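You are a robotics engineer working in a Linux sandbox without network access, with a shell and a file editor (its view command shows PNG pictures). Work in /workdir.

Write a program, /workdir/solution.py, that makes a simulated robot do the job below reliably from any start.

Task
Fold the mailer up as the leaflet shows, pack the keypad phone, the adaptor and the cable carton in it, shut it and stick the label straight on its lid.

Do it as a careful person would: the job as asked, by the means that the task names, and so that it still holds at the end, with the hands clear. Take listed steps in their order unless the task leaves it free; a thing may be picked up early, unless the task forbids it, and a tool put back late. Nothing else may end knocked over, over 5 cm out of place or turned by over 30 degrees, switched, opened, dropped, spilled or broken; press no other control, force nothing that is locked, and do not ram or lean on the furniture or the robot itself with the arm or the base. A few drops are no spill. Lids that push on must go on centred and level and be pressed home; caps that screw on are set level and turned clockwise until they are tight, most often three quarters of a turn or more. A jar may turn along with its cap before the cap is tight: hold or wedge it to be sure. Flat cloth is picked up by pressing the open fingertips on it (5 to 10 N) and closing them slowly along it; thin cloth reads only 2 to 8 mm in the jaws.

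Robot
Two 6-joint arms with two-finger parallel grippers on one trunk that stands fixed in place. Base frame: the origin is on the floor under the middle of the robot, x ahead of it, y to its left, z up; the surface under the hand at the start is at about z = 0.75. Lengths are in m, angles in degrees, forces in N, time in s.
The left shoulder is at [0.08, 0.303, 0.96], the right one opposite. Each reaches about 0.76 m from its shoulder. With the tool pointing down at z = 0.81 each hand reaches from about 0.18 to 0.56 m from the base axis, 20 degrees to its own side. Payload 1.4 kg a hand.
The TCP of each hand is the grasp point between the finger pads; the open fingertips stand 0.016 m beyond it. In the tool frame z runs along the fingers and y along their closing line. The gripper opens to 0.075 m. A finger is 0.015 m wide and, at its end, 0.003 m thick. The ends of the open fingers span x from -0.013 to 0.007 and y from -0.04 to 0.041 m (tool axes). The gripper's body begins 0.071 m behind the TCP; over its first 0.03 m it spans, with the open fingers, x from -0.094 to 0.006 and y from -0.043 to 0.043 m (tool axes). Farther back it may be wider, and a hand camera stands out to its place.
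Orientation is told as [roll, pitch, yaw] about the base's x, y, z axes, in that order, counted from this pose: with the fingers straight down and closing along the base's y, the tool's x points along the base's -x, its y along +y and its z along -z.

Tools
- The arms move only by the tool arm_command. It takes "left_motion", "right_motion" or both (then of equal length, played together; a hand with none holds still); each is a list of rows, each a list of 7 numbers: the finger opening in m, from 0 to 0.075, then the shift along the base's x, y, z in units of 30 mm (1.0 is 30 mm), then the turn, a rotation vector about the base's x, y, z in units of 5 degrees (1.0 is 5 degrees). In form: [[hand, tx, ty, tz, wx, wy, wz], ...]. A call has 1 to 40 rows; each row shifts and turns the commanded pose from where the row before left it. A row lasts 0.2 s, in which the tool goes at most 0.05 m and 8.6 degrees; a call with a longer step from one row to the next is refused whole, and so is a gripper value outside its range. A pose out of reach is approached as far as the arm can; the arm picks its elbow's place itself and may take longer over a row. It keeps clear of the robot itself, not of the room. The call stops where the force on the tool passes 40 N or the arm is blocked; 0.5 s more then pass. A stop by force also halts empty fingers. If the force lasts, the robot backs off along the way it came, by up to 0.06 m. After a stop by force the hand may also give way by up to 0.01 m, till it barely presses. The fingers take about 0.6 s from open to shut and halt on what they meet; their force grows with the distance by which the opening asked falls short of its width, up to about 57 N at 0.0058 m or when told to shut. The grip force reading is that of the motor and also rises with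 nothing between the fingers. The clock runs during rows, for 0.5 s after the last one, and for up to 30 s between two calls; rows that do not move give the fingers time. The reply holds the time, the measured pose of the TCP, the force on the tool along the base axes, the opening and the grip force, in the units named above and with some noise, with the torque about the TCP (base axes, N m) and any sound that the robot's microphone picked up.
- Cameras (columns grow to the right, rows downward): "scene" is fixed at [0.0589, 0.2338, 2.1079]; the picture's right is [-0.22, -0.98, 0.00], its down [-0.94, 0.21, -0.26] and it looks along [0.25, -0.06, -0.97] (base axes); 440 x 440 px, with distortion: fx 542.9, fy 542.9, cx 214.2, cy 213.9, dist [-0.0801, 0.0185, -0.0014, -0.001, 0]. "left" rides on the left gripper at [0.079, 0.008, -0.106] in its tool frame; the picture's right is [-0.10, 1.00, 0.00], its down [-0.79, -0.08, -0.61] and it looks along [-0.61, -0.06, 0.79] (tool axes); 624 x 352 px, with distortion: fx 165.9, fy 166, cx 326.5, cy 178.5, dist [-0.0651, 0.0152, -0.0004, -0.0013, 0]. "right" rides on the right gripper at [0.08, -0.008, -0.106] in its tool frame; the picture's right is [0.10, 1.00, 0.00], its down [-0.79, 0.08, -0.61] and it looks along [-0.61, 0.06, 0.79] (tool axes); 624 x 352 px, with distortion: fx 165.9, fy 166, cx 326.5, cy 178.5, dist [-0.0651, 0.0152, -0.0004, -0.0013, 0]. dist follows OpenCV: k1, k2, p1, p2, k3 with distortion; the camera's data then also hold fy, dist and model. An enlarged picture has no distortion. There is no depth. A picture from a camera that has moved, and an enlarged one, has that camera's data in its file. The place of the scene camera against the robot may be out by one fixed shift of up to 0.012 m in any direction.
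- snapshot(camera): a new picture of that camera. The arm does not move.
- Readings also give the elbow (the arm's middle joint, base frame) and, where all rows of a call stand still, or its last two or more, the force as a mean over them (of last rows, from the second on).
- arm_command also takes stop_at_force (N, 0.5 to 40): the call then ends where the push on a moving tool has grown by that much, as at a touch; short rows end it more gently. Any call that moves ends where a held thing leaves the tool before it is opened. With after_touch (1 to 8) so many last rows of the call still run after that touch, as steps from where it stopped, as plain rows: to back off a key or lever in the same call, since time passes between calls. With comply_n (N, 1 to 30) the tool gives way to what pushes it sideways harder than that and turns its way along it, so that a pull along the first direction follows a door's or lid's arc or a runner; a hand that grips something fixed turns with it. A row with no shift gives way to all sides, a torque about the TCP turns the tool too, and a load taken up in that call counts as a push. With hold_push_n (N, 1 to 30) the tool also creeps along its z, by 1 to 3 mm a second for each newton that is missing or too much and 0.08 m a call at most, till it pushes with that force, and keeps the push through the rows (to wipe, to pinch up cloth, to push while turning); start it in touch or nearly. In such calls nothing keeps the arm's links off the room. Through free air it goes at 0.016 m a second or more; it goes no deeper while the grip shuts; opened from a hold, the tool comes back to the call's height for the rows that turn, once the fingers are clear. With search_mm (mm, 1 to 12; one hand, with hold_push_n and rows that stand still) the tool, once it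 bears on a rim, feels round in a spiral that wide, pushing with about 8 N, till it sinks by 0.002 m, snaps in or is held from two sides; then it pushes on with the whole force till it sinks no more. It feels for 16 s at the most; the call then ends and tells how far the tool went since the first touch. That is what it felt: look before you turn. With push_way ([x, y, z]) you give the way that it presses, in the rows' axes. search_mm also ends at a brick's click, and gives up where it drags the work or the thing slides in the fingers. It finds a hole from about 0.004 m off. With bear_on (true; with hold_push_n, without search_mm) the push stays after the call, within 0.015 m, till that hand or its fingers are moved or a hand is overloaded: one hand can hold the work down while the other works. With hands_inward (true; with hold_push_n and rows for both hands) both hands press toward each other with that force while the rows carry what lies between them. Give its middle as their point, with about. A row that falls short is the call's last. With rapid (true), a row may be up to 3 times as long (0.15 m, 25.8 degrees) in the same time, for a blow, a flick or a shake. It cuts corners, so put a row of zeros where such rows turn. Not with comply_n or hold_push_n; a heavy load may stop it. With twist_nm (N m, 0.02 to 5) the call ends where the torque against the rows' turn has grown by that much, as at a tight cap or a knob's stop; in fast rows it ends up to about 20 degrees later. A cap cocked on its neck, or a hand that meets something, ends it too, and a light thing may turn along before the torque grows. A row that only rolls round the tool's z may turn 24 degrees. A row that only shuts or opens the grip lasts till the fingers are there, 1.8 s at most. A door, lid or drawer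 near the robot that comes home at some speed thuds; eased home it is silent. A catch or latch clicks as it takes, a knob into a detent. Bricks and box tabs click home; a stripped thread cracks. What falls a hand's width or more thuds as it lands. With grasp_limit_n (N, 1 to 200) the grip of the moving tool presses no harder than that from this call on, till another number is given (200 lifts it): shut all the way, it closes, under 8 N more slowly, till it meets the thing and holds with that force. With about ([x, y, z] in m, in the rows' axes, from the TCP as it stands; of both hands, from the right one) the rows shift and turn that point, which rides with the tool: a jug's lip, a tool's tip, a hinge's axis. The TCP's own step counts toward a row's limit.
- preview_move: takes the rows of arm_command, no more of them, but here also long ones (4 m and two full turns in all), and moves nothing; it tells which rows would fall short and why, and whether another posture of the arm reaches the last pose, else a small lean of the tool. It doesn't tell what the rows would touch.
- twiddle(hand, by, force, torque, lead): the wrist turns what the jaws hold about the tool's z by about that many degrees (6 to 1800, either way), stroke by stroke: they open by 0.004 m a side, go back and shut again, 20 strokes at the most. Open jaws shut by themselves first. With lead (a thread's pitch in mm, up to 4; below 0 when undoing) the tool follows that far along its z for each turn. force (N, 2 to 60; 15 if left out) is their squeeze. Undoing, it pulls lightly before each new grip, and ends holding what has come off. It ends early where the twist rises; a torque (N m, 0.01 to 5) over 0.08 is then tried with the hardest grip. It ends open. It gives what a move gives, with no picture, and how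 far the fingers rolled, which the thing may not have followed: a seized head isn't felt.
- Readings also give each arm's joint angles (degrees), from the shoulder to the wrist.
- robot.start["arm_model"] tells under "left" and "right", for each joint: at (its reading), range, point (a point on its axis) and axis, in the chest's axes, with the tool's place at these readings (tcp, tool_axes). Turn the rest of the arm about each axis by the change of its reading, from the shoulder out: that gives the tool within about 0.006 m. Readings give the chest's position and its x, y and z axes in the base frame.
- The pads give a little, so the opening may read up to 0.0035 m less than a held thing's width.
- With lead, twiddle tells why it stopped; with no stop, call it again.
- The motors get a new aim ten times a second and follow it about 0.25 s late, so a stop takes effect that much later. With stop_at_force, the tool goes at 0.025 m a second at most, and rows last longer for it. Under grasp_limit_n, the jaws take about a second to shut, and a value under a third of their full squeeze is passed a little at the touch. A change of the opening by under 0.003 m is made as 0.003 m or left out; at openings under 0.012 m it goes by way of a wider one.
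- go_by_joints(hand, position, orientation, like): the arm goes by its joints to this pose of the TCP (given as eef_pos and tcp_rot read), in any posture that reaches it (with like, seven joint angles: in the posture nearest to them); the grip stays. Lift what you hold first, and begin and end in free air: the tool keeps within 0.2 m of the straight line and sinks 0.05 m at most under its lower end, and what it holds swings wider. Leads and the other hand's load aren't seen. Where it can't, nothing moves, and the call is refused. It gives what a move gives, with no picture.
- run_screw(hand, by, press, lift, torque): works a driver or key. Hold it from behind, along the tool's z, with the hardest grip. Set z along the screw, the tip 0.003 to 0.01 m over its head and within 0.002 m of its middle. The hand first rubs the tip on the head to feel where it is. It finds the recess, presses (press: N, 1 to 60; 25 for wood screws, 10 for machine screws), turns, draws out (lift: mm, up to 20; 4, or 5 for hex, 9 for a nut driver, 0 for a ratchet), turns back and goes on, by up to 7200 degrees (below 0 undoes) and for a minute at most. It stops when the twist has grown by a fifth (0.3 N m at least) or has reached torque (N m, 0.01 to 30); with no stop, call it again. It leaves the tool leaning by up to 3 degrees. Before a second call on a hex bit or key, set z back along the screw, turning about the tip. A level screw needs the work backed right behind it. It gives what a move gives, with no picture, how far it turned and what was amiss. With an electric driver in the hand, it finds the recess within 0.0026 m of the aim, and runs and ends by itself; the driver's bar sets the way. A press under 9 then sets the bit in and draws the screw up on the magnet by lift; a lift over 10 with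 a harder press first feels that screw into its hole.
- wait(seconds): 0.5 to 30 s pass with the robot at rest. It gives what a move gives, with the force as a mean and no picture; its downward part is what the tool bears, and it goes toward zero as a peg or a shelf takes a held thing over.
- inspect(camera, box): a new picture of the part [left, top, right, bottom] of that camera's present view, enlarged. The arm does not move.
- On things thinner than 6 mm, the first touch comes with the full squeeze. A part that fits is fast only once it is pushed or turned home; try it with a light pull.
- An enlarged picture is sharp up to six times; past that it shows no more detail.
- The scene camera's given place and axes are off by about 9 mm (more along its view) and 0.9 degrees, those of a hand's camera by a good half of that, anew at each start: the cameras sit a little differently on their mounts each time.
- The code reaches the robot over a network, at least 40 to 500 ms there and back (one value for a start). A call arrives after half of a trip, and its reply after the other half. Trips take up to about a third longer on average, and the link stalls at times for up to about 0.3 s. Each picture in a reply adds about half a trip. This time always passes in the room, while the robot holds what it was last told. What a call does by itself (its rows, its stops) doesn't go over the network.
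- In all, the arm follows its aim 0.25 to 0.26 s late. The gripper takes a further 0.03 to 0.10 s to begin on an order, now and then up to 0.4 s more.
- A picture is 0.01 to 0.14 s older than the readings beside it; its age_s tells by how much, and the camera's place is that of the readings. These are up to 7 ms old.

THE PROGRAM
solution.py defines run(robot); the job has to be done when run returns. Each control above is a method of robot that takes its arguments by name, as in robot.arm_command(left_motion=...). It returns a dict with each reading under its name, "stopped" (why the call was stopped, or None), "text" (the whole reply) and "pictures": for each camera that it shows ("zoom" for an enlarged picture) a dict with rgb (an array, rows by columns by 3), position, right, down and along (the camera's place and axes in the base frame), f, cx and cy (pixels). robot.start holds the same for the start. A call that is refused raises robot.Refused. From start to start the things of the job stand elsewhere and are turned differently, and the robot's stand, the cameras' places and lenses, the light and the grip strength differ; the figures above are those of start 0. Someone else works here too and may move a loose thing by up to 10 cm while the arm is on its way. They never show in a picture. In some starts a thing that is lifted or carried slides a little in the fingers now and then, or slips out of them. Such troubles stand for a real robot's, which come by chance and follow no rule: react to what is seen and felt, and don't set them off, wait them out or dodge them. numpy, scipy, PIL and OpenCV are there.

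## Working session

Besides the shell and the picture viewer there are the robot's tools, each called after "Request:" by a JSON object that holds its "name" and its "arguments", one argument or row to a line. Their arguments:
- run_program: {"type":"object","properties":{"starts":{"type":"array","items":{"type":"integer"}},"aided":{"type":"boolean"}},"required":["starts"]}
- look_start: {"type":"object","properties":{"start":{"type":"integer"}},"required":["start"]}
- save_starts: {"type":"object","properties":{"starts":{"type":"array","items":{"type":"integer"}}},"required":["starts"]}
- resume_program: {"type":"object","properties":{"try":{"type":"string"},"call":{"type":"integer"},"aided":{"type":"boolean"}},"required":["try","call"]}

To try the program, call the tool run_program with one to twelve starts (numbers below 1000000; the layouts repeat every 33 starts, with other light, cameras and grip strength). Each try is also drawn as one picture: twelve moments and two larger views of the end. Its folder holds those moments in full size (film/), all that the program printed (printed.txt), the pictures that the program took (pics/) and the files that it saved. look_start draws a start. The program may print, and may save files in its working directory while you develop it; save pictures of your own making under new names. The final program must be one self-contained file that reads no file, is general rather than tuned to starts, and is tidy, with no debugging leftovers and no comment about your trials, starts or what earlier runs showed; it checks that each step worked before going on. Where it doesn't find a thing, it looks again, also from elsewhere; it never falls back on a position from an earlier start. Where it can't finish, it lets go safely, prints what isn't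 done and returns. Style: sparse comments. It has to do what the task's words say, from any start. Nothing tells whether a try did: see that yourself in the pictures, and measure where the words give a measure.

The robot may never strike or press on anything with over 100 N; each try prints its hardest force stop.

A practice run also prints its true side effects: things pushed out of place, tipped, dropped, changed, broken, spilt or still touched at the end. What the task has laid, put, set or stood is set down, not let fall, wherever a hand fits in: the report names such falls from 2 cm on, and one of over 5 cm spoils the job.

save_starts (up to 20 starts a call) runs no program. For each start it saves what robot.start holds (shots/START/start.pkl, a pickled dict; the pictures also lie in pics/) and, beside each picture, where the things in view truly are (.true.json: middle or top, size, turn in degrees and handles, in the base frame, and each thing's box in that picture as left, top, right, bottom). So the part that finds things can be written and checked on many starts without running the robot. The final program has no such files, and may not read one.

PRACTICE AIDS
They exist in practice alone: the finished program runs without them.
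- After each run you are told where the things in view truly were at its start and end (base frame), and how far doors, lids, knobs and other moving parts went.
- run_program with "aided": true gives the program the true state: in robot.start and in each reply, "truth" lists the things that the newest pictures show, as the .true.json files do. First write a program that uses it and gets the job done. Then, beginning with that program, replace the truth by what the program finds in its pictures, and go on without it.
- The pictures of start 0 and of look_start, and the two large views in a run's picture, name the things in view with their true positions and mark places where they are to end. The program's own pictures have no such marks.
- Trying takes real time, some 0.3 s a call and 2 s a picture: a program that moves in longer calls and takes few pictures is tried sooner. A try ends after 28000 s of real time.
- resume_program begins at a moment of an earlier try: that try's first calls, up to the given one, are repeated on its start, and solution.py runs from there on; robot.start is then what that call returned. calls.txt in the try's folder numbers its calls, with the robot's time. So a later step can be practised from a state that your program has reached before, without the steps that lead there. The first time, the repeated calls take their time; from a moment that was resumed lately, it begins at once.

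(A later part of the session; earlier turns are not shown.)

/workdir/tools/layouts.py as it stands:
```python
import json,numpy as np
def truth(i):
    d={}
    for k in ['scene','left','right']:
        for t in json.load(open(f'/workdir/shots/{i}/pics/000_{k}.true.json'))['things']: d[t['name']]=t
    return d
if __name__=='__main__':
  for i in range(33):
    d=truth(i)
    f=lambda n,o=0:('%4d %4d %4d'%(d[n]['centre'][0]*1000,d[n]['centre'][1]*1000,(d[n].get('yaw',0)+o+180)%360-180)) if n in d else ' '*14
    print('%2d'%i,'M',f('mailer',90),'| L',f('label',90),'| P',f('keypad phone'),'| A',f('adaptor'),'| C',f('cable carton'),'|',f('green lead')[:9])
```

```bash
cd /workdir; cat src/b_see.py src/c_eyes.py
```

```text
class View:
    """A picture and the camera that took it."""

    def __init__(self, picture):
        self.rgb = np.asarray(picture["rgb"])
        self.o = vec(*picture["position"])
        axes = np.column_stack([picture[k] for k in ("right", "down", "along")])
        self.R = Rotation.from_matrix(axes).as_matrix()
        self.f = vec(picture["f"], picture.get("fy", picture["f"]))
        self.c = vec(picture["cx"], picture["cy"])
        self.dist = np.zeros(5) if picture.get("dist") is None else vec(*picture["dist"])
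        self.size = vec(*self.rgb.shape[1::-1])
        self.log = np.log(cv2.GaussianBlur(self.rgb.astype(np.float32), (0, 0), 0.8) + 6)
        self.hue = cv2.GaussianBlur(self.log[..., [1, 0]] - self.log[..., [0, 2]], (0, 0), 1.0)

    def moved(self, x, pivot):
        view, turn = copy.copy(self), expm(x[3:])
        view.o, view.R = pivot + turn @ (self.o - pivot) + x[:3], turn @ self.R
        return view

    def project(self, P):
        Q = (P - self.o) @ self.R
        n = np.clip(Q[..., :2] / np.maximum(Q[..., 2:], 1e-3), -4, 4)
        x, y = n[..., 0], n[..., 1]
        k1, k2, p1, p2, _ = self.dist
        r = x * x + y * y
        s = 1 + k1 * r + k2 * r * r
        return np.stack([x * s + 2 * p1 * x * y + p2 * (r + 2 * x * x),
                         y * s + p1 * (r + 2 * y * y) + 2 * p2 * x * y], -1) * self.f + self.c

    def rays(self, px):
        n = ((np.asarray(px, float) - self.c) / self.f).reshape(-1, 1, 2)
        n = cv2.undistortPoints(n, np.eye(3), self.dist)[:, 0]
        return np.c_[n, np.ones(len(n))] @ self.R.T

    def lift(self, px, z):
        d = self.rays(px)
        return self.o + d * (z - self.o[2]) / d[:, 2:]

    def shows(self, px, margin=0):
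        return ((px > margin) & (px < self.size - 1 - margin)).all(-1)

    def sample(self, image, px):
        px = px.astype(np.float32)
        return cv2.remap(image, px[..., 0], px[..., 1], cv2.INTER_LINEAR, borderMode=cv2.BORDER_REPLICATE)


def mirrored(half):
    return half + [(u, -v) for u, v in half[::-1]]


def blank_panels():
    """Each panel's parent, the way it reaches out from its crease, and its outline in mm."""
    panels = {
        "floor": (None, (0, 0), mirrored([(-54, 95.7), (54, 95.7)])),
        "front": ("floor", (-1, 0), mirrored([(-106, 2), (-109, 8), (-116.2, 10.5), (-116.2, 92.2), (-54, 92.2)])),
        "back": ("floor", (1, 0), mirrored([(54, 92.2), (117, 92.2)])),
        "lid": ("back", (1, 0), mirrored([(117, 84.5), (221.5, 84.5)])),
        "tuck": ("lid", (1, 0), mirrored([(221.5, 80), (260, 80), (272, 74), (278, 57)])),
    }
    ear = [(56.5, 92.2), (56.5, 139), (60, 142), (99.5, 142), (113.5, 118), (115, 92.2)]
    sides = {
        "front ear": ("front", [(-u, v) for u, v in ear[::-1]]),
        "back ear": ("back", ear),
        "outer": ("floor", [(-55.5, 95.7), (-55.5, 158.8), (55.5, 158.8), (55.5, 95.7)]),
        "top": ("outer", [(-52, 158.8), (-52, 165.6), (52, 165.6), (52, 158.8)]),
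        "inner": ("top", [(-52, 165.6), (-48.5, 227.6), (48.5, 227.6), (52, 165.6)]),
        "wing": ("lid", [(120, 84.5), (126, 103), (137, 117), (151, 130), (164, 138.5), (196, 138.5), (215, 84.5)]),
    }
    for hand, s in SIDE.items():
        for name, (parent, outline) in sides.items():
            parent = f"{hand} {parent}" if parent in sides else parent
            panels[f"{hand} {name}"] = (parent, (0, s), [(u, s * v) for u, v in outline[::s]])
    return panels


class Mailer:
    """Where the mailer lies and how far each crease is folded."""

    PANELS = blank_panels()
    CARD = 0.003

    def __init__(self, frame, folds=None):
        self.frame = frame
        self.folds = dict.fromkeys(self.PANELS, 0.0) | (folds or {})

    def varied(self, x, names=()):
        f = self.frame
        folds = {n: self.folds[n] + np.degrees(a) for n, a in zip(names, x[3:])}
        return Mailer(Frame(f.o[0] + x[0], f.o[1] + x[1], f.yaw + np.degrees(x[2])), self.folds | folds)

    @classmethod
    def outline(cls, name):
        flat = np.array(cls.PANELS[name][2]) / 1000
        return np.c_[flat, np.full(len(flat), cls.CARD / 2)]

    def placements(self):
        """For each panel, the turn and shift that take it from the flat blank to its place."""
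        placed = {None: (self.frame.R, self.frame.o)}
        for name, (parent, way, _) in self.PANELS.items():
            R, t = placed[parent]
            if self.folds[name]:
                way = vec(*way, 0)
                crease = way * (self.outline(name) @ way).min() + (0, 0, self.CARD / 2)
                turn = expm(cross(way, (0, 0, 1)) * np.radians(self.folds[name]))
                R, t = R @ turn, t + R @ (crease - turn @ crease)
            placed[name] = R, t
        del placed[None]
        return placed

    def polygons(self):
        return {name: self.outline(name) @ R.T + t for name, (R, t) in self.placements().items()}

    def silhouette(self, view):
        mask = np.zeros(view.rgb.shape[:2], np.uint8)
        for corners in self.polygons().values():
            ring = np.concatenate([np.linspace(a, b, 4, False) for a, b in zip(corners, np.roll(corners, -1, 0))])
            cv2.fillPoly(mask, [np.round(view.project(ring) * 8).astype(np.int32)], 1, shift=3)
        return mask


def rim_samples(spacing=0.005):
    """Points along the edges of all panels, each with its edge's direction and its panel's number."""
    rows = []
    for k, name in enumerate(Mailer.PANELS):
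        corners = Mailer.outline(name)
        for a, b in zip(corners, np.roll(corners, -1, 0)):
            n = int(np.linalg.norm(b - a) / spacing)
            rows += [np.r_[a + (b - a) * (i + 0.5) / n, unit(b - a), k] for i in range(n) if n > 1]
    rows = np.array(rows)
    return rows[:, :3], rows[:, 3:6], rows[:, 6].astype(int)


RIM, RIM_WAY, RIM_PANEL = rim_samples()


def rim(mailer, eye):
    """The edge samples on the faces turned to the eye, their directions and the ways out of the card."""
    R, t = (np.array(a)[RIM_PANEL] for a in zip(*mailer.placements().values()))
    P, way, normal = np.einsum("nij,nj->ni", R, RIM) + t, np.einsum("nij,nj->ni", R, RIM_WAY), R[:, :, 2]
    facing = np.sign(((eye - P) * normal).sum(1))[:, None]
    return P + facing * normal * Mailer.CARD / 2, way, np.cross(normal, way)


def find_edges(view, mailer, reach):
    """Where, within reach pixels of the model's outline, the picture turns from card to bench."""
    P, way, out = rim(mailer, view.o)
    px = view.project(P)
    along = view.project(P + 1e-3 * way) - px
    normal = along[:, ::-1] * (-1, 1) / (np.linalg.norm(along, axis=1)[:, None] + 1e-9)
    normal *= np.sign((normal * (view.project(P + 1e-3 * out) - px)).sum(1))[:, None]
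    ray = P - view.o
    use = view.shows(px, 8) & (ray @ view.R[:, 2] > 0.4 * np.linalg.norm(ray, axis=1))
    beyond = px[:, None] + normal[:, None] * vec(2.5, 4, 6)[:, None]
    use &= ~view.sample(mailer.silhouette(view), beyond).any(1)
    s = np.arange(-reach - 4, reach + 4.1, 0.5)
    line = px[:, None] + normal[:, None] * s[:, None]
    hue, light = view.sample(view.hue, line), view.sample(view.log, line)[..., 1]

    def drop(a, k):
        return a[:, 8 - k:len(s) - 8 - k] - a[:, 8 + k:len(s) - 8 + k]

    score = drop(hue[..., 0], 6) + 0.3 * drop(light, 4) if reach > 5 else drop(light, 2)
    score *= (hue[:, :-16, 1] > 0.25) & (hue[:, 16:, 1] > 0.35) & (drop(hue[..., 0], 8) > 0.05)
    j, i = np.clip(score.argmax(1), 1, score.shape[1] - 2), np.arange(len(P))
    a, b, c = score[i, j - 1], score[i, j], score[i, j + 1]
    offset = s[8 + j] + 0.5 * np.clip(0.5 * (a - c) / np.minimum(a - 2 * b + c, -1e-6), -1, 1)
    found = use & (b > 0.1)
    return found, (px + normal * offset[:, None])[found], normal[found], use.sum()


def fit_outline(vary, spread, reaches):
    """Fits the unknowns of vary(x) -> (views, mailer) to the outline seen in the pictures.

    Gives them, their covariance and the share of the outline that was found where it should be.
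    """
    x = np.zeros(len(spread))
    for reach in reaches:
        views, mailer = vary(x)
        edges = [find_edges(view, mailer, reach) for view in views]

        def misses(x):
            views, mailer = vary(x)
            return np.concatenate([((view.project(rim(mailer, view.o)[0][found]) - px) * normal).sum(1)
                                   for view, (found, px, normal, _) in zip(views, edges)])

        miss, scale = misses(x), max(0.5, reach / 5)
        J = np.column_stack([(misses(x + d) - miss) / 1e-5 for d in 1e-5 * np.eye(len(x))])
        step = np.zeros(len(x))
        for _ in range(12):
            weight = 1 / (scale ** 2 + (miss + J @ step) ** 2)
            information = (J.T * weight) @ J / 4 + np.diag(spread ** -2.0)
            step = -np.linalg.solve(information, (J.T * weight) @ miss / 4 + x / spread ** 2)
        x = x + step
    share = (abs(miss + J @ step) < 1).sum() / max(1, sum(e[3] for e in edges))
    return x, np.linalg.inv(information), share


def search_blank(view, near=None, cell=0.004):
    """Matches the flat blank, at every place and heading or near a frame, against the card's colour."""
    n = int(0.31 / cell)
    middle, span = (vec(0.45, 0), 0.28) if near is None else (near.o, 0.05)
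    steps = cell * np.arange(-n - int(span / cell), n + int(span / cell) + 1)
    x, y = np.meshgrid(middle[0] + steps, middle[1] + steps, indexing="ij")
    P = np.dstack([x, y, np.full_like(x, BENCH)])
    px, ray = view.project(P), P - view.o
    hue = view.sample(view.hue, px)
    warm = view.shows(px) & (ray @ view.R[:, 2] > 0.4 * np.linalg.norm(ray, axis=2))
    warm &= (hue[..., 1] > 0.3) & (hue[..., 0] < -0.05)
    if warm.sum() < 100:
        return 0.0, Mailer(near or Frame(*middle, 0))
    pale = hue[..., 0] - 0.4 * hue[..., 1]
    split = np.percentile(pale[warm], [25, 92]).mean()
    card = np.where(warm, np.clip((pale - split) / 0.08, -1, 1), 0).astype(np.float32)
    best = (-np.inf,)
    for yaw in range(-180, 180, 4) if near is None else near.yaw + np.arange(-8, 9, 2):
        shape = np.zeros((2 * n + 1, 2 * n + 1), np.uint8)
        for corners in Mailer(Frame(0, 0, yaw)).polygons().values():
            cv2.fillPoly(shape, [np.round((corners[:, 1::-1] / cell + n) * 8).astype(np.int32)], 1, shift=3)
        pattern = 2.0 * shape - cv2.dilate(shape, np.ones((11, 11), np.uint8))
        score = cv2.matchTemplate(card, pattern.astype(np.float32), cv2.TM_CCORR) / abs(pattern).sum()
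        i, j = np.unravel_index(score.argmax(), score.shape)
        best = max(best, (score[i, j], x[i + n, 0], y[0, j + n], yaw))
    return best[0], Mailer(Frame(*best[1:]))


def about(view_pivot, pivot, axes):
    """The shifts and turns about one pivot that unit moves along and about these axes make at another."""
    return np.block([[axes, np.cross(axes.T, view_pivot - pivot).T], [np.zeros((3, 3)), axes]])


class Eyes:
    """The three cameras, with what has been learnt of their errors and those of the arms."""

    SCENE_SPREAD = vec(0.008, 0.008, 0.012, 0.015, 0.015, 0.015)
    FINGER_TIPS = np.array([(0.006, -0.039, TIP), (0.006, 0.039, TIP)])

    def __init__(self, rig):
        self.rig = rig
        self.scene_error = np.zeros(6)
        self.scene = View(rig.robot.start["pictures"]["scene"])

    def take(self, camera, box=None):
        """A picture as the robot gives it, with the state of the arm that carries the camera."""
        if box is None:
            view = View(self.rig.robot.snapshot(camera=camera)["pictures"][camera])
        else:
            view = View(self.rig.robot.inspect(camera=camera, box=[int(b) for b in box])["pictures"]["zoom"])
        arm = self.rig.arm.get(camera)
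        return camera, view, arm and arm.reading, arm and arm.error_terms(arm.q)

    def placed(self, shot):
        camera, view, tool, terms = shot
        if camera == "scene":
            return view.moved(self.scene_error, view.o)
        errors = self.rig.arm[camera].errors
        mount = np.r_[tool.R @ errors[-6:-3], tool.R @ errors[-3:]]
        return view.moved(mount, view.o).moved(terms @ errors[:-6], tool.p)

    def look(self, camera, box=None):
        return self.placed(self.take(camera, box))

    def scene_box(self, centre, radius):
        view = self.scene.moved(self.scene_error, self.scene.o)
        half = min(radius * view.f[0] / ((centre - view.o) @ view.R[:, 2]), view.size.min() / 2 - 1)
        middle = np.clip(view.project(centre), half, view.size - 1 - half)
        return [*(middle - half), *(middle + half)]

    def overview(self, centre, radius):
        return self.look("scene", self.scene_box(centre, radius))

    def finger_tips(self, shots):
        """The pixels of the two open fingertips: the peaks of what stays dark in all these pictures."""
        _, view, tool, _ = shots[0]
        light, found = np.max([shot[1].rgb[..., 0] for shot in shots], 0).astype(float), []
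        expected = view.project(tool.p + self.FINGER_TIPS @ tool.R.T)
        mm = np.linalg.norm(expected[0] - expected[1]) / 78
        for x, y in expected:
            left, top = int(x - 14 * mm), int(y - 14 * mm)
            patch = cv2.GaussianBlur(light[top:int(y + 22 * mm), left:int(x + 14 * mm)], (0, 0), 0.8)
            dark = patch < 0.55 * np.median(patch[:int(6 * mm)])
            count, labels, stats, _ = cv2.connectedComponentsWithStats(dark.astype(np.uint8))
            if count < 2:
                return None
            ys, xs = np.nonzero(labels == 1 + stats[1:, cv2.CC_STAT_AREA].argmax())
            found.append((left + xs[ys < ys.min() + mm].mean(), top + ys.min() - 0.5))
        shift = np.array(found) - expected
        return np.array(found) if (abs(shift[0] - shift[1]) < (7 * mm, 2.5 * mm)).all() else None

    def calibrate(self, shots, tips, mailer):
        """Fits the errors of arms and cameras, and the blank's place, to pictures of the flat blank."""
        n = len(Arm.MEAN)
        part = {"left": slice(0, n), "right": slice(n, 2 * n), "scene": slice(2 * n, 2 * n + 6)}
        spread = np.r_[Arm.SPREAD, Arm.SPREAD, self.SCENE_SPREAD, 0.1, 0.1, 0.5]
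        mean = np.r_[Arm.MEAN, Arm.MEAN, np.zeros(9)]
        sightings = [self.first_sight(shot, mailer) for shot in shots]
        for _ in range(3):
            now = np.r_[self.rig.arm["left"].errors, self.rig.arm["right"].errors, self.scene_error, 0, 0, 0]
            blocks = []
            for shot, (seen, pivot, covariance) in ((a, b) for a, b in zip(shots, sightings) if b):
                camera, view, tool, terms = shot
                placed, frame, A = self.placed(shot), mailer.frame, np.zeros((6, len(now)))
                turn = frame.R @ seen.R @ placed.R.T
                y = np.r_[frame.out(seen.o) - pivot - turn @ (placed.o - pivot), logm(turn)]
                A[:, -3:] = -about(pivot, frame.o, np.eye(3))[:, [0, 1, 5]]
                if camera == "scene":
                    A[:, part[camera]] = about(pivot, placed.o, np.eye(3))
                else:
                    A[:, part[camera]] = np.c_[terms, about(pivot, placed.o, tool.R)]
                root = np.linalg.inv(np.linalg.cholesky(covariance + np.diag([0.0008] * 3 + [0.003] * 3) ** 2))
                blocks.append((root @ A, root @ y))
            for shot, px in tips:
                camera, view, tool, _ = shot
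                errors, A = self.rig.arm[camera].errors[-6:], np.zeros((4, len(now)))

                def shown(e):
                    mounted = view.moved(np.r_[tool.R @ e[:3], tool.R @ e[3:]], view.o)
                    return mounted.project(tool.p + self.FINGER_TIPS @ tool.R.T).ravel() / (0.003 * view.f[0])

                A[:, part[camera].stop - 6:part[camera].stop] = np.transpose(
                    [(shown(errors + d) - shown(errors)) / 1e-5 for d in 1e-5 * np.eye(6)])
                blocks.append((A, px.ravel() / (0.003 * view.f[0]) - shown(errors)))
            weights = np.ones(len(blocks))
            for _ in range(4):
                step = np.linalg.lstsq(np.vstack([np.diag(1 / spread)] + [w * A for w, (A, _) in zip(weights, blocks)]),
                                       np.concatenate([(mean - now) / spread] + [w * y for w, (_, y) in zip(weights, blocks)]),
                                       rcond=None)[0]
                misfit = np.array([np.mean((A @ step - y) ** 2) for A, y in blocks])
                weights = 1 / np.sqrt(1 + misfit / 4)
            for hand in HANDS:
                self.rig.arm[hand].errors = (now + step)[part[hand]]
            self.scene_error = (now + step)[part["scene"]]
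            mailer = mailer.varied(step[-3:])
        return mailer, misfit

    def first_sight(self, shot, mailer):
        """The camera's pose in the blank's frame, as this picture alone gives it."""
        camera, _, tool, _ = shot
        view = self.placed(shot)
        pivot = mailer.frame.o if camera == "scene" else tool.p
        score, near = search_blank(view, mailer.frame)
        x, covariance, share = fit_outline(lambda x: ([view.moved(x, pivot)], near),
                                           vec(0.02, 0.02, 0.02, 0.1, 0.1, 0.1), (16, 12, 8, 5, 3, 3))
        if share < 0.3:
            return None
        seen = view.moved(x, pivot)
        seen.o, seen.R = near.frame.into(seen.o), near.frame.R.T @ seen.R
        return seen, pivot, covariance
```

```bash
cd /workdir; cat src/d_job.py src/e_fold.py dev.py exp.py build.sh tools/chk.py
```

```text
def lean(hand, pitch=0.0, roll=0.0, yaw=0.0, swing=0.0):
    """A tool turned by yaw towards the other hand, its top leant out to its own side and to the robot,
    and the whole then swung round from that side towards the robot."""
    return rz(SIDE[hand] * swing) @ ry(-pitch) @ rx(-SIDE[hand] * roll) @ rz(-SIDE[hand] * yaw)


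class Job:
    def __init__(self, robot):
        self.rig = Rig(robot)
        self.arm = self.rig.arm
        self.eyes = Eyes(self.rig)
        self.mailer = Mailer(Frame(0.4, 0, 0))

    @property
    def frame(self):
        return self.mailer.frame

    def pose(self, *arguments, **named):
        return self.mailer.frame.pose(*arguments, **named)

    def park(self, *hands):
        spots = {h: Pose(vec(0.26, SIDE[h] * 0.47, 0.96), rz(SIDE[h] * 20) @ DOWN, OPEN) for h in hands}
        self.rig.move(0.04, 7.5, **spots)

    def find_blank(self):
        view = self.eyes.overview(vec(0.45, 0, BENCH), 0.45)
        score, mailer = search_blank(view)
        x, _, share = fit_outline(lambda x: ([view], mailer.varied(x)), vec(0.02, 0.02, 0.1), (6, 4, 3))
        self.mailer = mailer.varied(x)
        return score, share

    def calibrate(self, frame, places):
        shots, tips = [self.eyes.take("scene", self.eyes.scene_box(self.frame.out((0.07, 0, 0)), 0.29))], []
        for hand in HANDS:
            close = []
            for u, v, z, *turn in places:
                self.rig.move(0.04, 7.5, **{hand: frame.pose((u, SIDE[hand] * v, z), lean(hand, *turn), OPEN)})
                shots.append(self.eyes.take(hand))
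                if turn[0] > 20:
                    close.append(self.eyes.take(hand, (256, 110, 396, 210)))
            px = self.eyes.finger_tips(close) if close else None
            if px is not None:
                tips.append((close[0], px))
            self.rig.nudge(hand, (0, 0, 0.06), 0.04)
            self.park(hand)
        self.mailer, misfit = self.eyes.calibrate(shots, tips, self.mailer)
        return misfit

    def touch(self, p, turn, force=(0, 0, 0)):
        """The pose of the shut fingers whose lowest corner is at the height of p."""
        R = turn @ DOWN
        return self.pose(vec(*p) + (0, 0, 0.0055 * abs(R[2, 0]) + 0.003 * abs(R[2, 1])), turn, 0, push=force)

    def drag(self, frames, spots):
        """Presses two fingertips on these spots of the flat blank and slides it through the frames."""
        start, paths, ends = self.frame, {}, {}
        for hand, spot in spots.items():
            turn = rz(-start.yaw) @ lean(hand, 5, 25, 45)
            first = self.touch((*spot, Mailer.CARD), turn)
            way = [f.out((*spot, 0)) - start.out((*spot, 0)) for f in [start] + frames]
            path = [first, first.pushing((0, 0, -5))]
            for a, b in zip(way, way[1:]):
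                push = 3.2 * unit(b - a + 1e-9) - (0, 0, 5)
                path += [first.shifted(a).pushing(push), first.shifted(b).pushing(push)]
            last = first.shifted(way[-1])
            paths[hand] = path + [last.pushing((0, 0, -5)), last, last.shifted((0, 0, 0.02))]
            ends[hand] = last.shifted((0, 0, 0.1))
        self.rig.move(0.04, 7.5, **{h: p[0].shifted((0, 0, 0.08)) for h, p in paths.items()})
        self.rig.move(0.012, **paths)
        self.rig.move(0.04, **ends)
        self.park(*HANDS)


ROUGH = ((-0.02, 0.06, 0.12, 10, 10, 30), (0.0, 0.12, 0.12, 0, 25, 90))
FINE = ((0.0, 0.22, 0.09, 0, 10, 90), (0.08, 0.15, 0.09, 25, 30, 70), (-0.02, 0.12, 0.09, 0, 40, 90),
        (-0.11, 0.02, 0.07, 5, 10, 80), (-0.04, -0.03, 0.09, 30, 20, 40), (-0.07, 0.15, 0.06, -5, -10, 0),
        (0.0, 0.08, 0.08, 30, 0, -20), (-0.02, 0.02, 0.04, 15, 0, 0))


UP = vec(0, 0, 1)
FRONT_CREASE, BACK_CREASE = vec(-0.054, 0, 0.0015), vec(0.054, 0, 0.0015)


class Folder(Job):
    def finger(self, p, turn, w=0.0, side=(1, 0, 0), push=(0, 0, 0)):
        """The pose that puts the end of the pad on that side at p."""
        y = np.sign((turn @ DOWN)[:, 1] @ vec(*side)) * w / 2
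        return self.pose(p, turn, w, (0, y, TIP), push)

    def hold(self, hand, u, v, turn, force=20, over=0.07):
        on, arm = self.touch((u, v, Mailer.CARD), turn), self.arm[hand]
        self.rig.move(0.04, 7.5, **{hand: on.shifted(over * UP)})
        self.rig.move(0.015, **{hand: [on.shifted(0.006 * UP), on, on.pushing(-0.6 * force * UP)]})
        self.rig.move(0.015, **{hand: on.shifted(-arm.lag * UP).pushing(-force * UP)})

    def let_go(self, hand, way=0.09 * UP):
        aim = self.arm[hand].aim
        free = Pose(aim.p, aim.R, aim.w)
        self.rig.relax(hand)
        self.rig.move(0.025, **{hand: [free, free.shifted(0.1 * way), free.shifted(way)]})

    def squeeze(self, hand):
        return self.rig.reply[hand + "_grasp_force"]

    def pry_front(self, u=-0.043):
        """With one finger on the floor and one at the edge, cracks the front crease."""
        def span(angle=0, w=OPEN, far=0, near=0, z=0):
            gap = min(OPEN, w + 0.003)
            pose = self.finger((u, 0.075, Mailer.CARD + z), lean("left", 2.5 - angle, 0, 90), gap, push=-far * UP)
            return pose.pushing(-near * UP, (0, -gap / 2, TIP)).opened(w)

        move, notch = self.rig.move, 0.0032
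        move(0.04, 7.5, left=span(z=0.04))
        self.rig.follow("left", [span(z=0.008)], 0.015, 0)
        move(0.01, left=[span(far=3, near=2), span(far=15, near=4)])
        for w in OPEN - notch * np.arange(1, 4):
            move(1, rest=1, left=span(0, w, 15, 4))
            if self.squeeze("left") > 7.5 and w < 0.07:
                break
        lifts = np.interp(range(0, 36, 4), (0, 8, 16, 32), (0, 3, 4, 2))
        move(1, 5, left=[span(4 * k, w - notch * (1 + k // 5), 19, -lift) for k, lift in enumerate(lifts)])
        held = self.squeeze("left") > 5
        move(1, left=span(32, w - 2 * notch, 2))
        self.rig.relax("left")
        move(1, rest=1, left=span(32, OPEN, z=0.002))
        move(0.02, left=[span(30, z=0.02), span(15, z=0.07)])
        return held

    def on_front(self, hand, angle, w=0.0, reach=0.036, floor=0):
        """Fingers astride the front wall, which stands at this angle on a floor raised about the back crease."""
        flat = self.pose(FRONT_CREASE + (-reach, SIDE[hand] * 0.055, 0), lean(hand, 90, 18, 90), w)
        return self.frame.swung(self.frame.swung(flat, FRONT_CREASE, ry(angle)), BACK_CREASE, ry(floor))

    def under_front(self, u, z):
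        return self.finger((u, -0.055, z), lean("right", 34, 18, 90), 0.028, (-1, 0, 0))

    def crack_back(self):
        move, follow = self.rig.move, self.rig.follow
        move(0.04, 7.5, right=self.under_front(-0.128, 0.05))
        self.hold("left", 0.088, 0.07, lean("left", -3, 42, 90))
        follow("right", [self.under_front(-0.128, 0.012)], most=0)
        move(0.005, right=[self.under_front(-0.126, 0.0065), self.under_front(-0.105, 0.0065)])
        follow("right", [self.on_front("right", 45, 0.028, reach) for reach in (0.048, 0.036)], 0.006, 2)
        move(0.008, rest=3, right=self.on_front("right", 45))
        self.rig.relax("right")
        follow("right", [self.on_front("right", 45 - 0.55 * f, floor=f) for f in (12, 25, 40, 55, 70)], within=0.004)
        self.rig.relax("right")
        move(0.012, right=[self.on_front("right", 45 - 0.55 * f, floor=f) for f in (55, 40, 25)])
        self.let_go("left", vec(0, 0.06, 0.09))
        move(0.01, right=[self.on_front("right", 45, floor=12)] + [self.on_front("right", a) for a in (45, 65, 85, 108)])
        move(0.01, right=[self.on_front("right", a) for a in (85, 68, 52)])

    def on_wing(self, angle, away=0.0):
        below = np.interp(angle, (25, 60, 90, 160), (0.026, 0.016, 0.007, 0.005)) + away
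        v = np.interp(angle, (60, 110), (0.11, 0.085))
        along, back = vec(cos(angle), 0, sin(angle)), vec(sin(angle), 0, -cos(angle))
        turn = lean("left", 0, 58, 0, np.interp(angle, (25, 90), (28, 0)))
        return self.pose(BACK_CREASE + (0, v, 0) + 0.122 * along + below * back, turn, 0)

    def raise_back(self):
        move, follow = self.rig.move, self.rig.follow
        start = self.on_wing(20)
        outside = start.shifted(self.frame.R @ vec(0, 0.05, 0))
        move(0.04, 7.5, left=outside.shifted(0.07 * UP))
        move(0.015, left=[outside, start, self.on_wing(30)])
        move(0.008, rest=1, right=self.on_front("right", 52, 0.03))
        away = self.on_front("right", 52, 0.03, 0.09)
        move(0.03, right=[away, away.shifted(0.06 * UP)])
        self.hold("right", -0.03, -0.06, lean("right", 12, 33, 90), 14, 0.11)
        follow("left", [self.on_wing(a) for a in (42, 55, 70, 85, 100, 115)], 0.015, within=0.005)
        self.rig.relax("left")
        move(0.02, left=[self.on_wing(a) for a in (100, 85, 70, 58)])
        self.let_go("right", 0.11 * UP)
        self.hold("right", 0, -0.175, lean("right", 5, 20, 0), 14, 0.11)
        follow("left", [self.on_wing(a).pushing(-UP) for a in (72, 90, 108, 126, 144, 162)], 0.015, within=0.004)
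        self.rig.relax("left")
        move(0.02, left=[self.on_wing(a) for a in (145, 130, 115, 100, 85, 70)])
        self.let_go("left", self.frame.R @ vec(0, 0.09, 0.02))
        self.let_go("right", 0.12 * UP)


# ---------------- development only ----------------
import base64, pickle, zlib, traceback
np.set_printoptions(precision=3, suppress=True, linewidth=200)


Top = Job
while Top.__subclasses__(): Top = Top.__subclasses__()[0]


def freeze(o):
    if isinstance(o, Job): return ('@', 'Job', freeze(vars(o)))
    if isinstance(o, Spy): return ('@spy',)
    if isinstance(o, dict): return {k: freeze(v) for k, v in o.items() if k not in ('pictures', 'truth', 'text')}
    if isinstance(o, list): return [freeze(v) for v in o]
    if type(o).__name__ in ('Rig', 'Arm', 'Pose', 'Frame', 'Eyes', 'View', 'Mailer', 'Job', 'Thing'):
        d = {k: v for k, v in vars(o).items() if not (type(o).__name__ == 'Eyes' and k == 'rig') and k not in ('log', 'hue')}
        if 'rgb' in d: d['rgb'] = None
        return ('@', type(o).__name__, freeze(d))
    return o


def thaw(o, spy):
    if isinstance(o, tuple) and len(o) and isinstance(o[0], str) and o[0] == '@spy': return spy
    if isinstance(o, tuple) and len(o) and isinstance(o[0], str) and o[0] == '@':
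        x = object.__new__(Top if o[1] == "Job" else globals()[o[1]]); vars(x).update(thaw(o[2], spy))
        if o[1] == 'Pose' and 'push' in vars(x): x.load = np.r_[x.push, cross(TIP * x.R[:, 2], x.push)]
        return x
    if isinstance(o, dict): return {k: thaw(v, spy) for k, v in o.items()}
    if isinstance(o, list): return [thaw(v, spy) for v in o]
    return o


class Spy:
    def __init__(s, robot):
        s.r = robot; s.start = robot.start; s.Refused = robot.Refused; s.n = 0; s.parts = {}; s.seen = []; s.note(robot.start)
        s.job = None; s.fmax = 0

    def note(s, r):
        for t in r.get('truth') or []: s.parts[t['name']] = t
        if r.get('truth'): s.seen = [t['name'] for t in r['truth']]

    def __getattr__(s, name):
        f = getattr(s.r, name)

        def call(**k):
            r = f(**k); s.n += 1; s.note(r)
            if r['stopped']: print('  [%d] STOP' % s.n, r['stopped'][:70])
            for l in r['text'].split('\n'):
                if name == 'arm_command' and l.strip() and not l.startswith(('clock', 'left_', 'right_', 'chest', 'left joints', 'right joints', 'stops so far', 'stopped in')): print('  [%d] >>' % s.n, l[:220])
            return r
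        return call


SPY = None


def ckpt(name):
    pickle.dump((SPY.n, freeze(SPY.job), SPY.parts), open('ck_%s.pkl' % name, 'wb')); print('== ckpt', name, 'call', SPY.n)


def say(tag='', *hands):
    s, j = SPY, SPY.job
    f = j.mailer.frame; out = '%d %s' % (s.n, tag)
    for h in hands:
        a = j.rig.arm[h]
        out += ' %s%s F%s w%.0f' % (h[0].upper(), np.round(f.into(a.actual.point()) * 1000).astype(int), np.round(a.force @ f.R).astype(int), a.reading.w * 1000) + (' g%.0f' % j.rig.reply[h + '_grasp_force'] if j.rig.reply[h + '_grasp_force'] > 2 and a.reading.w > .001 else '')
    if 'mailer' in s.parts:
        m = s.parts['mailer']
        out += ' m%s %.0f' % (np.round(f.into(m['centre']) * 1000).astype(int), wrap(m['yaw'] + 90 - f.yaw)) + (' t%.0f' % m['tilt'] if m['tilt'] else '')
        out += ' ' + ' '.join('%s=%.0f' % (''.join(x[0] for x in n.split()[1:]) + ('g' if 'wing' in n else ''), s.parts[n]['now']) for n in sorted(s.seen) if 'now' in s.parts[n] and abs(s.parts[n]['now']) > 1.4)
    print(out.replace('[ ', '[').replace('[ ', '[').replace('   ', ' ').replace('  ', ' '))


def zoom(c=(0, 0, 0.03), r=0.17):
    return SPY.job.eyes.overview(SPY.job.mailer.frame.out(c), r)


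def begin(robot):
    global SPY
    SPY = Spy(robot)
    if STATE:
        SPY.n, frozen, parts = pickle.loads(zlib.decompress(base64.b64decode(STATE)))
        SPY.parts = parts | SPY.parts
        SPY.job = thaw(frozen, SPY); SPY.job.eyes.rig = SPY.job.rig; SPY.job.arm = SPY.job.rig.arm
    else:
        SPY.job = Top(SPY)
    return SPY.job


def cheat(gauge=(0.010, -0.002)):
    m = SPY.parts['mailer']; j = SPY.job
    j.mailer = Mailer(Frame(m['centre'][0] - gauge[0], m['centre'][1] - gauge[1], wrap(m['yaw'] + 90)), j.mailer.folds)


import sys
QUIET = [False]
_move = Rig.move


def _logged(self, *a, **k):
    ok = _move(self, *a, **k)
    f = sys._getframe(1)
    while f.f_code.co_name in ('nudge', '<lambda>', 'go'): f = f.f_back
    if not QUIET[0] and f.f_code.co_name not in ('park', 'calibrate'):
        say('%s+%d' % (f.f_code.co_name[:9], f.f_lineno - f.f_code.co_firstlineno), *[h for h in HANDS if h in k])
    return ok


Rig.move = _logged
def run(robot):
    j=begin(robot)
    j.raise_back(); ckpt('back'); zoom((0.03,0,0.08),0.25)
#!/bin/bash
# build.sh final | build.sh [run# ckptname]
cd /workdir
if [ "$1" = final ]; then cat src/*.py > solution.py; python3 -m py_compile solution.py; exit; fi
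python3 - "$@" <<'P'
import sys,glob,base64,zlib,pickle
st=''
if len(sys.argv)>2:
    run=sorted(glob.glob("/workdir/runs/"+(sys.argv[1] if "_" in sys.argv[1] else "%03d_*"%int(sys.argv[1]))))[-1]
    raw=open(run+'/ck_%s.pkl'%sys.argv[2],'rb').read(); st=base64.b64encode(zlib.compress(raw)).decode()
    print('resume',run.split('/')[-1],'call',pickle.loads(raw)[0])
src=''.join(open(f).read() for f in sorted(glob.glob('/workdir/src/*.py')))
open('/workdir/solution.py','w').write(src+open('/workdir/dev.py').read()+'\nSTATE=%r\n'%st+open('/workdir/exp.py').read())
P
python3 -m py_compile solution.py
exec(open('/workdir/tools/env.py').read())
ARMS={h:Arm(h,START) for h in HANDS}
for a in ARMS.values(): a.errors=a.errors*0
def hand_points(w):
    P=[];tag=[]
    zs=np.array([.016,-.009,-.023,-.034,-.04,-.05,-.06]);xl=[-.005,-.028,-.042,-.055,-.062,-.085,-.085];th=[.003,.009,.013,.017,.02,.026,.028]
    for s in (1,-1):
        for z in np.arange(.016,-.061,-.004):
            x0=np.interp(-z,-zs,xl);t=np.interp(-z,-zs,th)
            for x in np.linspace(x0,.006,max(3,int((.006-x0)/.005))):
                for y in (0,t): P.append((x,s*(w/2+y),z));tag.append('tip' if z>.009 else 'fin')
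    for z in (-.06,-.072,-.083):
        for x in np.linspace(-.094,.006,11):
            for y in np.linspace(-.045,.045,10): P.append((x,y,z));tag.append('body')
    for z in np.arange(-.09,-.2,-.015):
        for a in range(0,360,30): P.append((-.044+.03*cos(a),.03*sin(a),z));tag.append('motor')
    for x in np.linspace(0,.1,8):
        for y in (-.02,0,.02):
            for z in (-.098,-.135): P.append((x,y,z));tag.append('cam')
    return np.array(P),np.array(tag)
def world(pose):
    P,t=hand_points(pose.w);return P@pose.R.T+pose.p,t
def clearance(pose,mailer,limit=.012):
    P,t=world(pose);out={}
    def note(name,d):
        for grp in ('tip','fin','rest'):
            m=(t==grp) if grp!='rest' else ~np.isin(t,('tip','fin'))
            i=np.flatnonzero(m)[d[m].argmin()]
            if d[i]<limit: out[name+':'+t[i]]=int(round(d[i]*1000))
    note('bench',P[:,2]-BENCH)
    if mailer is not None:
      for name,(R,tt) in mailer.placements().items():
        Q=(P-tt)@R;poly=(Mailer.outline(name)[:,:2]*1000).astype(np.float32);dz=abs(Q[:,2]-.0015)-.0015
        d=np.full(len(P),1.)
        for i in np.flatnonzero(dz<limit):
            e=max(0,-cv2.pointPolygonTest(poly,(float(Q[i,0]*1000),float(Q[i,1]*1000)),True))/1000
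            d[i]=np.hypot(e,max(dz[i],0)) if e else dz[i]
        note(''.join(x[0] for x in name.split()[:-1])+name.split()[-1],d)
    return out
def ik(hand,pose,q=None):
    a=ARMS[hand];q=a.q if q is None else q
    for _ in range(4):
        q,miss=a.inverse(pose,q)
        if miss<.001:break
    return q,miss
def deck(pose):
    return min(pose.point(.096,0,-.12)[0]-.17,pose.point(-.02,0,-.06)[0]-.215)
def report(hand,poses,mailers=None,tags=None,limit=.008):
    q=None
    for k,p in enumerate(poses):
        q,miss=ik(hand,p,q);m=mailers[k] if isinstance(mailers,list) else mailers
        print(tags[k] if tags is not None else k,np.round(np.degrees(q)).astype(int),'MISS %.0f'%(miss*1000) if miss>.001 else '','DECK %.0f'%(deck(p)*1000) if deck(p)<0.005 else '',' '.join('%s=%d'%x for x in clearance(p,m,limit).items()))
def apart(a,b):
    from scipy.spatial import cKDTree
    return int(1000*cKDTree(world(a)[0]).query(world(b)[0])[0].min())
class FakeRobot: start=START
def job(x=.41,y=0,yaw=0,**folds):
    Top=Job
    while Top.__subclasses__(): Top=Top.__subclasses__()[0]
    j=Top(FakeRobot());j.mailer=Mailer(Frame(x,y,yaw),{k.replace('_',' '):v for k,v in folds.items()});return j
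```

View /workdir/start0/pics/000_scene.png

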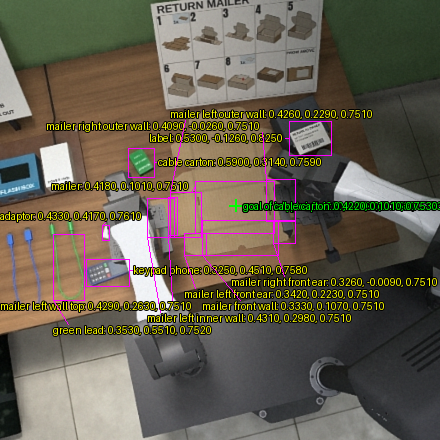

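```bash
cd /workdir; ls runs | tail -5; ls runs/042_start22 runs/042_start22/film; tail -50 runs/042_start22/printed.txt; python3 tools/layouts.py
```

```text
038_start22
039_start22
040_start22
041_start22
042_start22
runs/042_start22:
calls.txt
ck_back.pkl
film
film.png
pics
printed.txt
solution.py

runs/042_start22/film:
00_115s.png
01_121s.png
02_128s.png
03_135s.png
04_142s.png
05_150s.png
06_170s.png
07_180s.png
08_190s.png
09_201s.png
10_214s.png
11_219s.png
100 raise_bac+4 L[178 157 86] F[3 0 -1] w0 m[13 -6 1] -0 fw=52
101 raise_bac+5 L[172 111 34] F[1 -1 -1] w0 m[14 -7 3] -1 t2 bw=28 fw=53 llwg=3
102 raise_bac+6 R[-77 -56 29] F[-1 1 0] w30 m[12 -11 2] -1 bw=28 fw=50 llwg=2
103 raise_bac+8 R[-108 -52 136] F[2 1 0] w30 m[12 -11 2] -1 bw=28 fw=50 llwg=2
104 hold+2 R[-28 -60 117] F[-2 -1 -1] w0 m[12 -11 2] -1 bw=28 fw=50 llwg=2
105 hold+3 R[-31 -62 5] F[-1 -1 13] w0 m[12 -12 1] -1 bw=28 fw=50 llwg=2
106 hold+4 R[-34 -63 3] F[-2 -1 18] w0 m[12 -11 1] -1 bw=28 fw=50 llwg=2
107 follow+4 L[159 112 55] F[0 1 -3] w0 m[12 -12 1] -1 bw=36 fw=50 llwg=7
108 follow+4 L[138 114 83] F[-3 -1 -3] w0 m[13 -12 2] -2 bw=48 fw=50 llwg=14 l=2
109 follow+4 L[116 106 113] F[5 1 -1] w0 m[14 -13 2] -3 bw=55 fw=50 llwg=36 l=3
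110 follow+4 L[71 98 125] F[1 1 -1] w0 m[14 -13 1] -3 bw=23 fw=50 llwg=26
111 follow+4 L[36 86 129] F[4 2 0] w0 m[14 -13 1] -3 bw=22 fw=50
112 follow+4 L[5 83 119] F[3 0 -1] w0 m[14 -13 1] -3 bw=22 fw=50
113 follow+4 L[7 84 116] F[1 -1 0] w0 m[14 -13 1] -3 bw=22 fw=50
114 raise_bac+12 L[131 107 96] F[-4 0 1] w0 m[14 -13 1] -3 bw=22 fw=50 llwg=25
115 let_go+4 R[-28 -60 117] F[0 1 -1] w0 m[19 -13 22] -3 t22 bw=22 fw=50 llwg=25
116 hold+2 R[ 1 -175 116] F[-1 0 0] w0 m[19 -13 22] -3 t22 llwg=25
117 hold+3 R[-3 -178 2] F[0 1 9] w0 m[15 -13 1] -3 llwg=25
118 hold+4 R[-3 -177 1] F[1 -1 18] w0 m[15 -13 2] -3 llwg=25
119 follow+4 L[101 105 101] F[2 1 -1] w0 m[15 -13 2] -3 llwg=25
120 follow+4 L[63 94 121] F[5 1 -1] w0 m[15 -13 2] -3 llwg=25
121 follow+4 L[23 86 119] F[3 1 -1] w0 m[15 -13 2] -3 
122 follow+4 L[-13 84 104] F[2 1 0] w0 m[15 -13 2] -3 
123 follow+4 L[-42 85 78] F[3 1 -1] w0 m[15 -13 2] -3 fw=50
124 follow+4 L[-61 85 43] F[-1 -1 2] w0 m[15 -13 2] -3 fw=50
125 raise_bac+17 L[110 103 110] F[-5 0 0] w0 m[15 -13 2] -3 llwg=25
126 let_go+4 L[107 196 129] F[-4 -2 0] w0 m[15 -13 2] -3 llwg=25
127 let_go+4 R[ 0 -174 122] F[-2 -1 -2] w0 m[15 -12 2] -3 llwg=25
== ckpt back call 127
 0 M  418  101   -4 | L  530 -126    9 | P  325  451 -173 | A  433  417 -119 | C  590  314  108 |  353  551
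 1 M  401  -30   -1 | L  472 -260   -7 | P  352  323   20 | A  521  245   39 | C  472  347  -30 |  353  451
 2 M  483  -68 -122 | L  469 -414   11 | P  381  135  111 | A  494  232  131 | C  721   96  -59 |          
 3 M  424  -12    0 | L  509 -290  -27 | P  419  319  101 | A  715  196 -148 | C  555  261  -12 |  403  401
 4 M  406 -109  106 | L  437 -281  -12 | P  240  252  155 | A  479  223   14 | C  356  300  -62 |  303  401
 5 M  326   66  -17 | L  403 -262   -4 | P  229  319   -3 | A  342  374    0 | C  524  248   -1 |          
 6 M  380   25   16 | L  520 -287   -7 | P  426  333  113 | A  656  244 -109 | C  539  268 -123 |          
 7 M  422  122    4 | L  393 -222    5 | P  379  410 -145 | A  545  344  160 | C  557  441  120 |          
 8 M  446   42  -21 | L  545 -300  -26 | P  412  260  -65 | A  633  246  156 | C  726  126 -166 |          
 9 M  355    6  -17 | L  388 -309    7 | P  426  337 -146 | A  557  267 -132 | C  535  173  105 |          
10 M  433  -86  -29 | L  393 -408   -8 | P  331  172  -11 | A  514  205    3 | C  417  198   -5 |  403  351
11 M  465  104  -87 | L  390 -315    0 | P  408  281  -75 | A  623  292  116 | C  514  367   28 |          
12 M  413  -57   24 | L  416 -358   -8 | P  390  271   77 | A  556  208  147 | C  632  230   -3 |  403  401
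13 M  361   28    4 | L  492 -286   21 | P  355  357  131 | A  561  262   79 | C  627  171  -80 |  353  451
14 M  368  135    5 | L  484 -156    7 | P  323  420  140 | A  550  330 -119 | C  453  349  -92 |  353  551
15 M  405  136  -25 | L  543 -134    5 | P  384  422   -8 | A  667  326   76 | C  484  441  -55 |          
16 M  442   10    4 | L  554 -224  -12 | P  434  315  -68 | A  695  184  -19 | C  554  240  -63 |  403  451
17 M  538   35 -180 | L  621 -251   -3 | P  413  391   21 | A  431  252  166 | C  592  378 -127 |  453  501
18 M  447  -67  -28 | L  453 -413   10 | P  410  228   28 | A  658   92 -123 | C  624  189   80 |  403  351
19 M  472 -176   80 | L  479 -389   -5 | P  287  127  -12 | A  593  194   18 | C  402  261   30 |  353  351
20 M  461   42   -8 | L  602 -214   20 | P  453  373  -63 | A  601  234  -79 | C  655  341  -84 |  453  501
21 M  406  -85    5 | L  473 -350   -1 | P  426  214 -145 | A  548  128   93 | C  543  213  162 |  353  351
22 M  383   -5   -6 | L  544 -313  -16 | P  407  303  165 | A  557  204  -84 | C  680  129  166 |          
23 M  336  -52   -2 | L  433 -259  -12 | P  297  299  175 | A  487  351  -39 | C  589  182   52 |          
24 M  380   88  -11 | L  447 -204    4 | P  560  334   96 | A  666  331  162 | C  405  424  166 |          
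25 M  360  -57    4 | L  451 -356    0 | P  534  164    2 | A  302  255  130 | C  413  299  108 |          
26 M  287   -6    3 | L  428 -308   18 | P  449  282  -29 | A  546  200  151 | C  654  294  137 |  303  451
27 M  356  -66   15 | L  368 -361    2 | P  287  312  -78 | A  402  307   34 | C  453  196  -79 |          
28 M  466   89  -10 | L  536 -263   32 | P  377  296  161 | A  508  393 -114 | C  630  278  123 |          
29 M  355   38   14 | L  448 -258   23 | P  309  375   64 | A  488  308   -2 | C  636  315  -92 |          
30 M  390    9  -12 | L  522 -275  -22 | P  403  298   41 | A  518  315  -96 | C  575  164  -20 |  403  401
31 M  327    4   -5 | L  410 -224    4 | P  343  395  -69 | A  455  396   20 | C  515  300  102 |          
32 M  434   85   11 | L  558 -219   39 | P  374  376  110 | A  508  472 -110 | C  573  357   13 |  403  551
```

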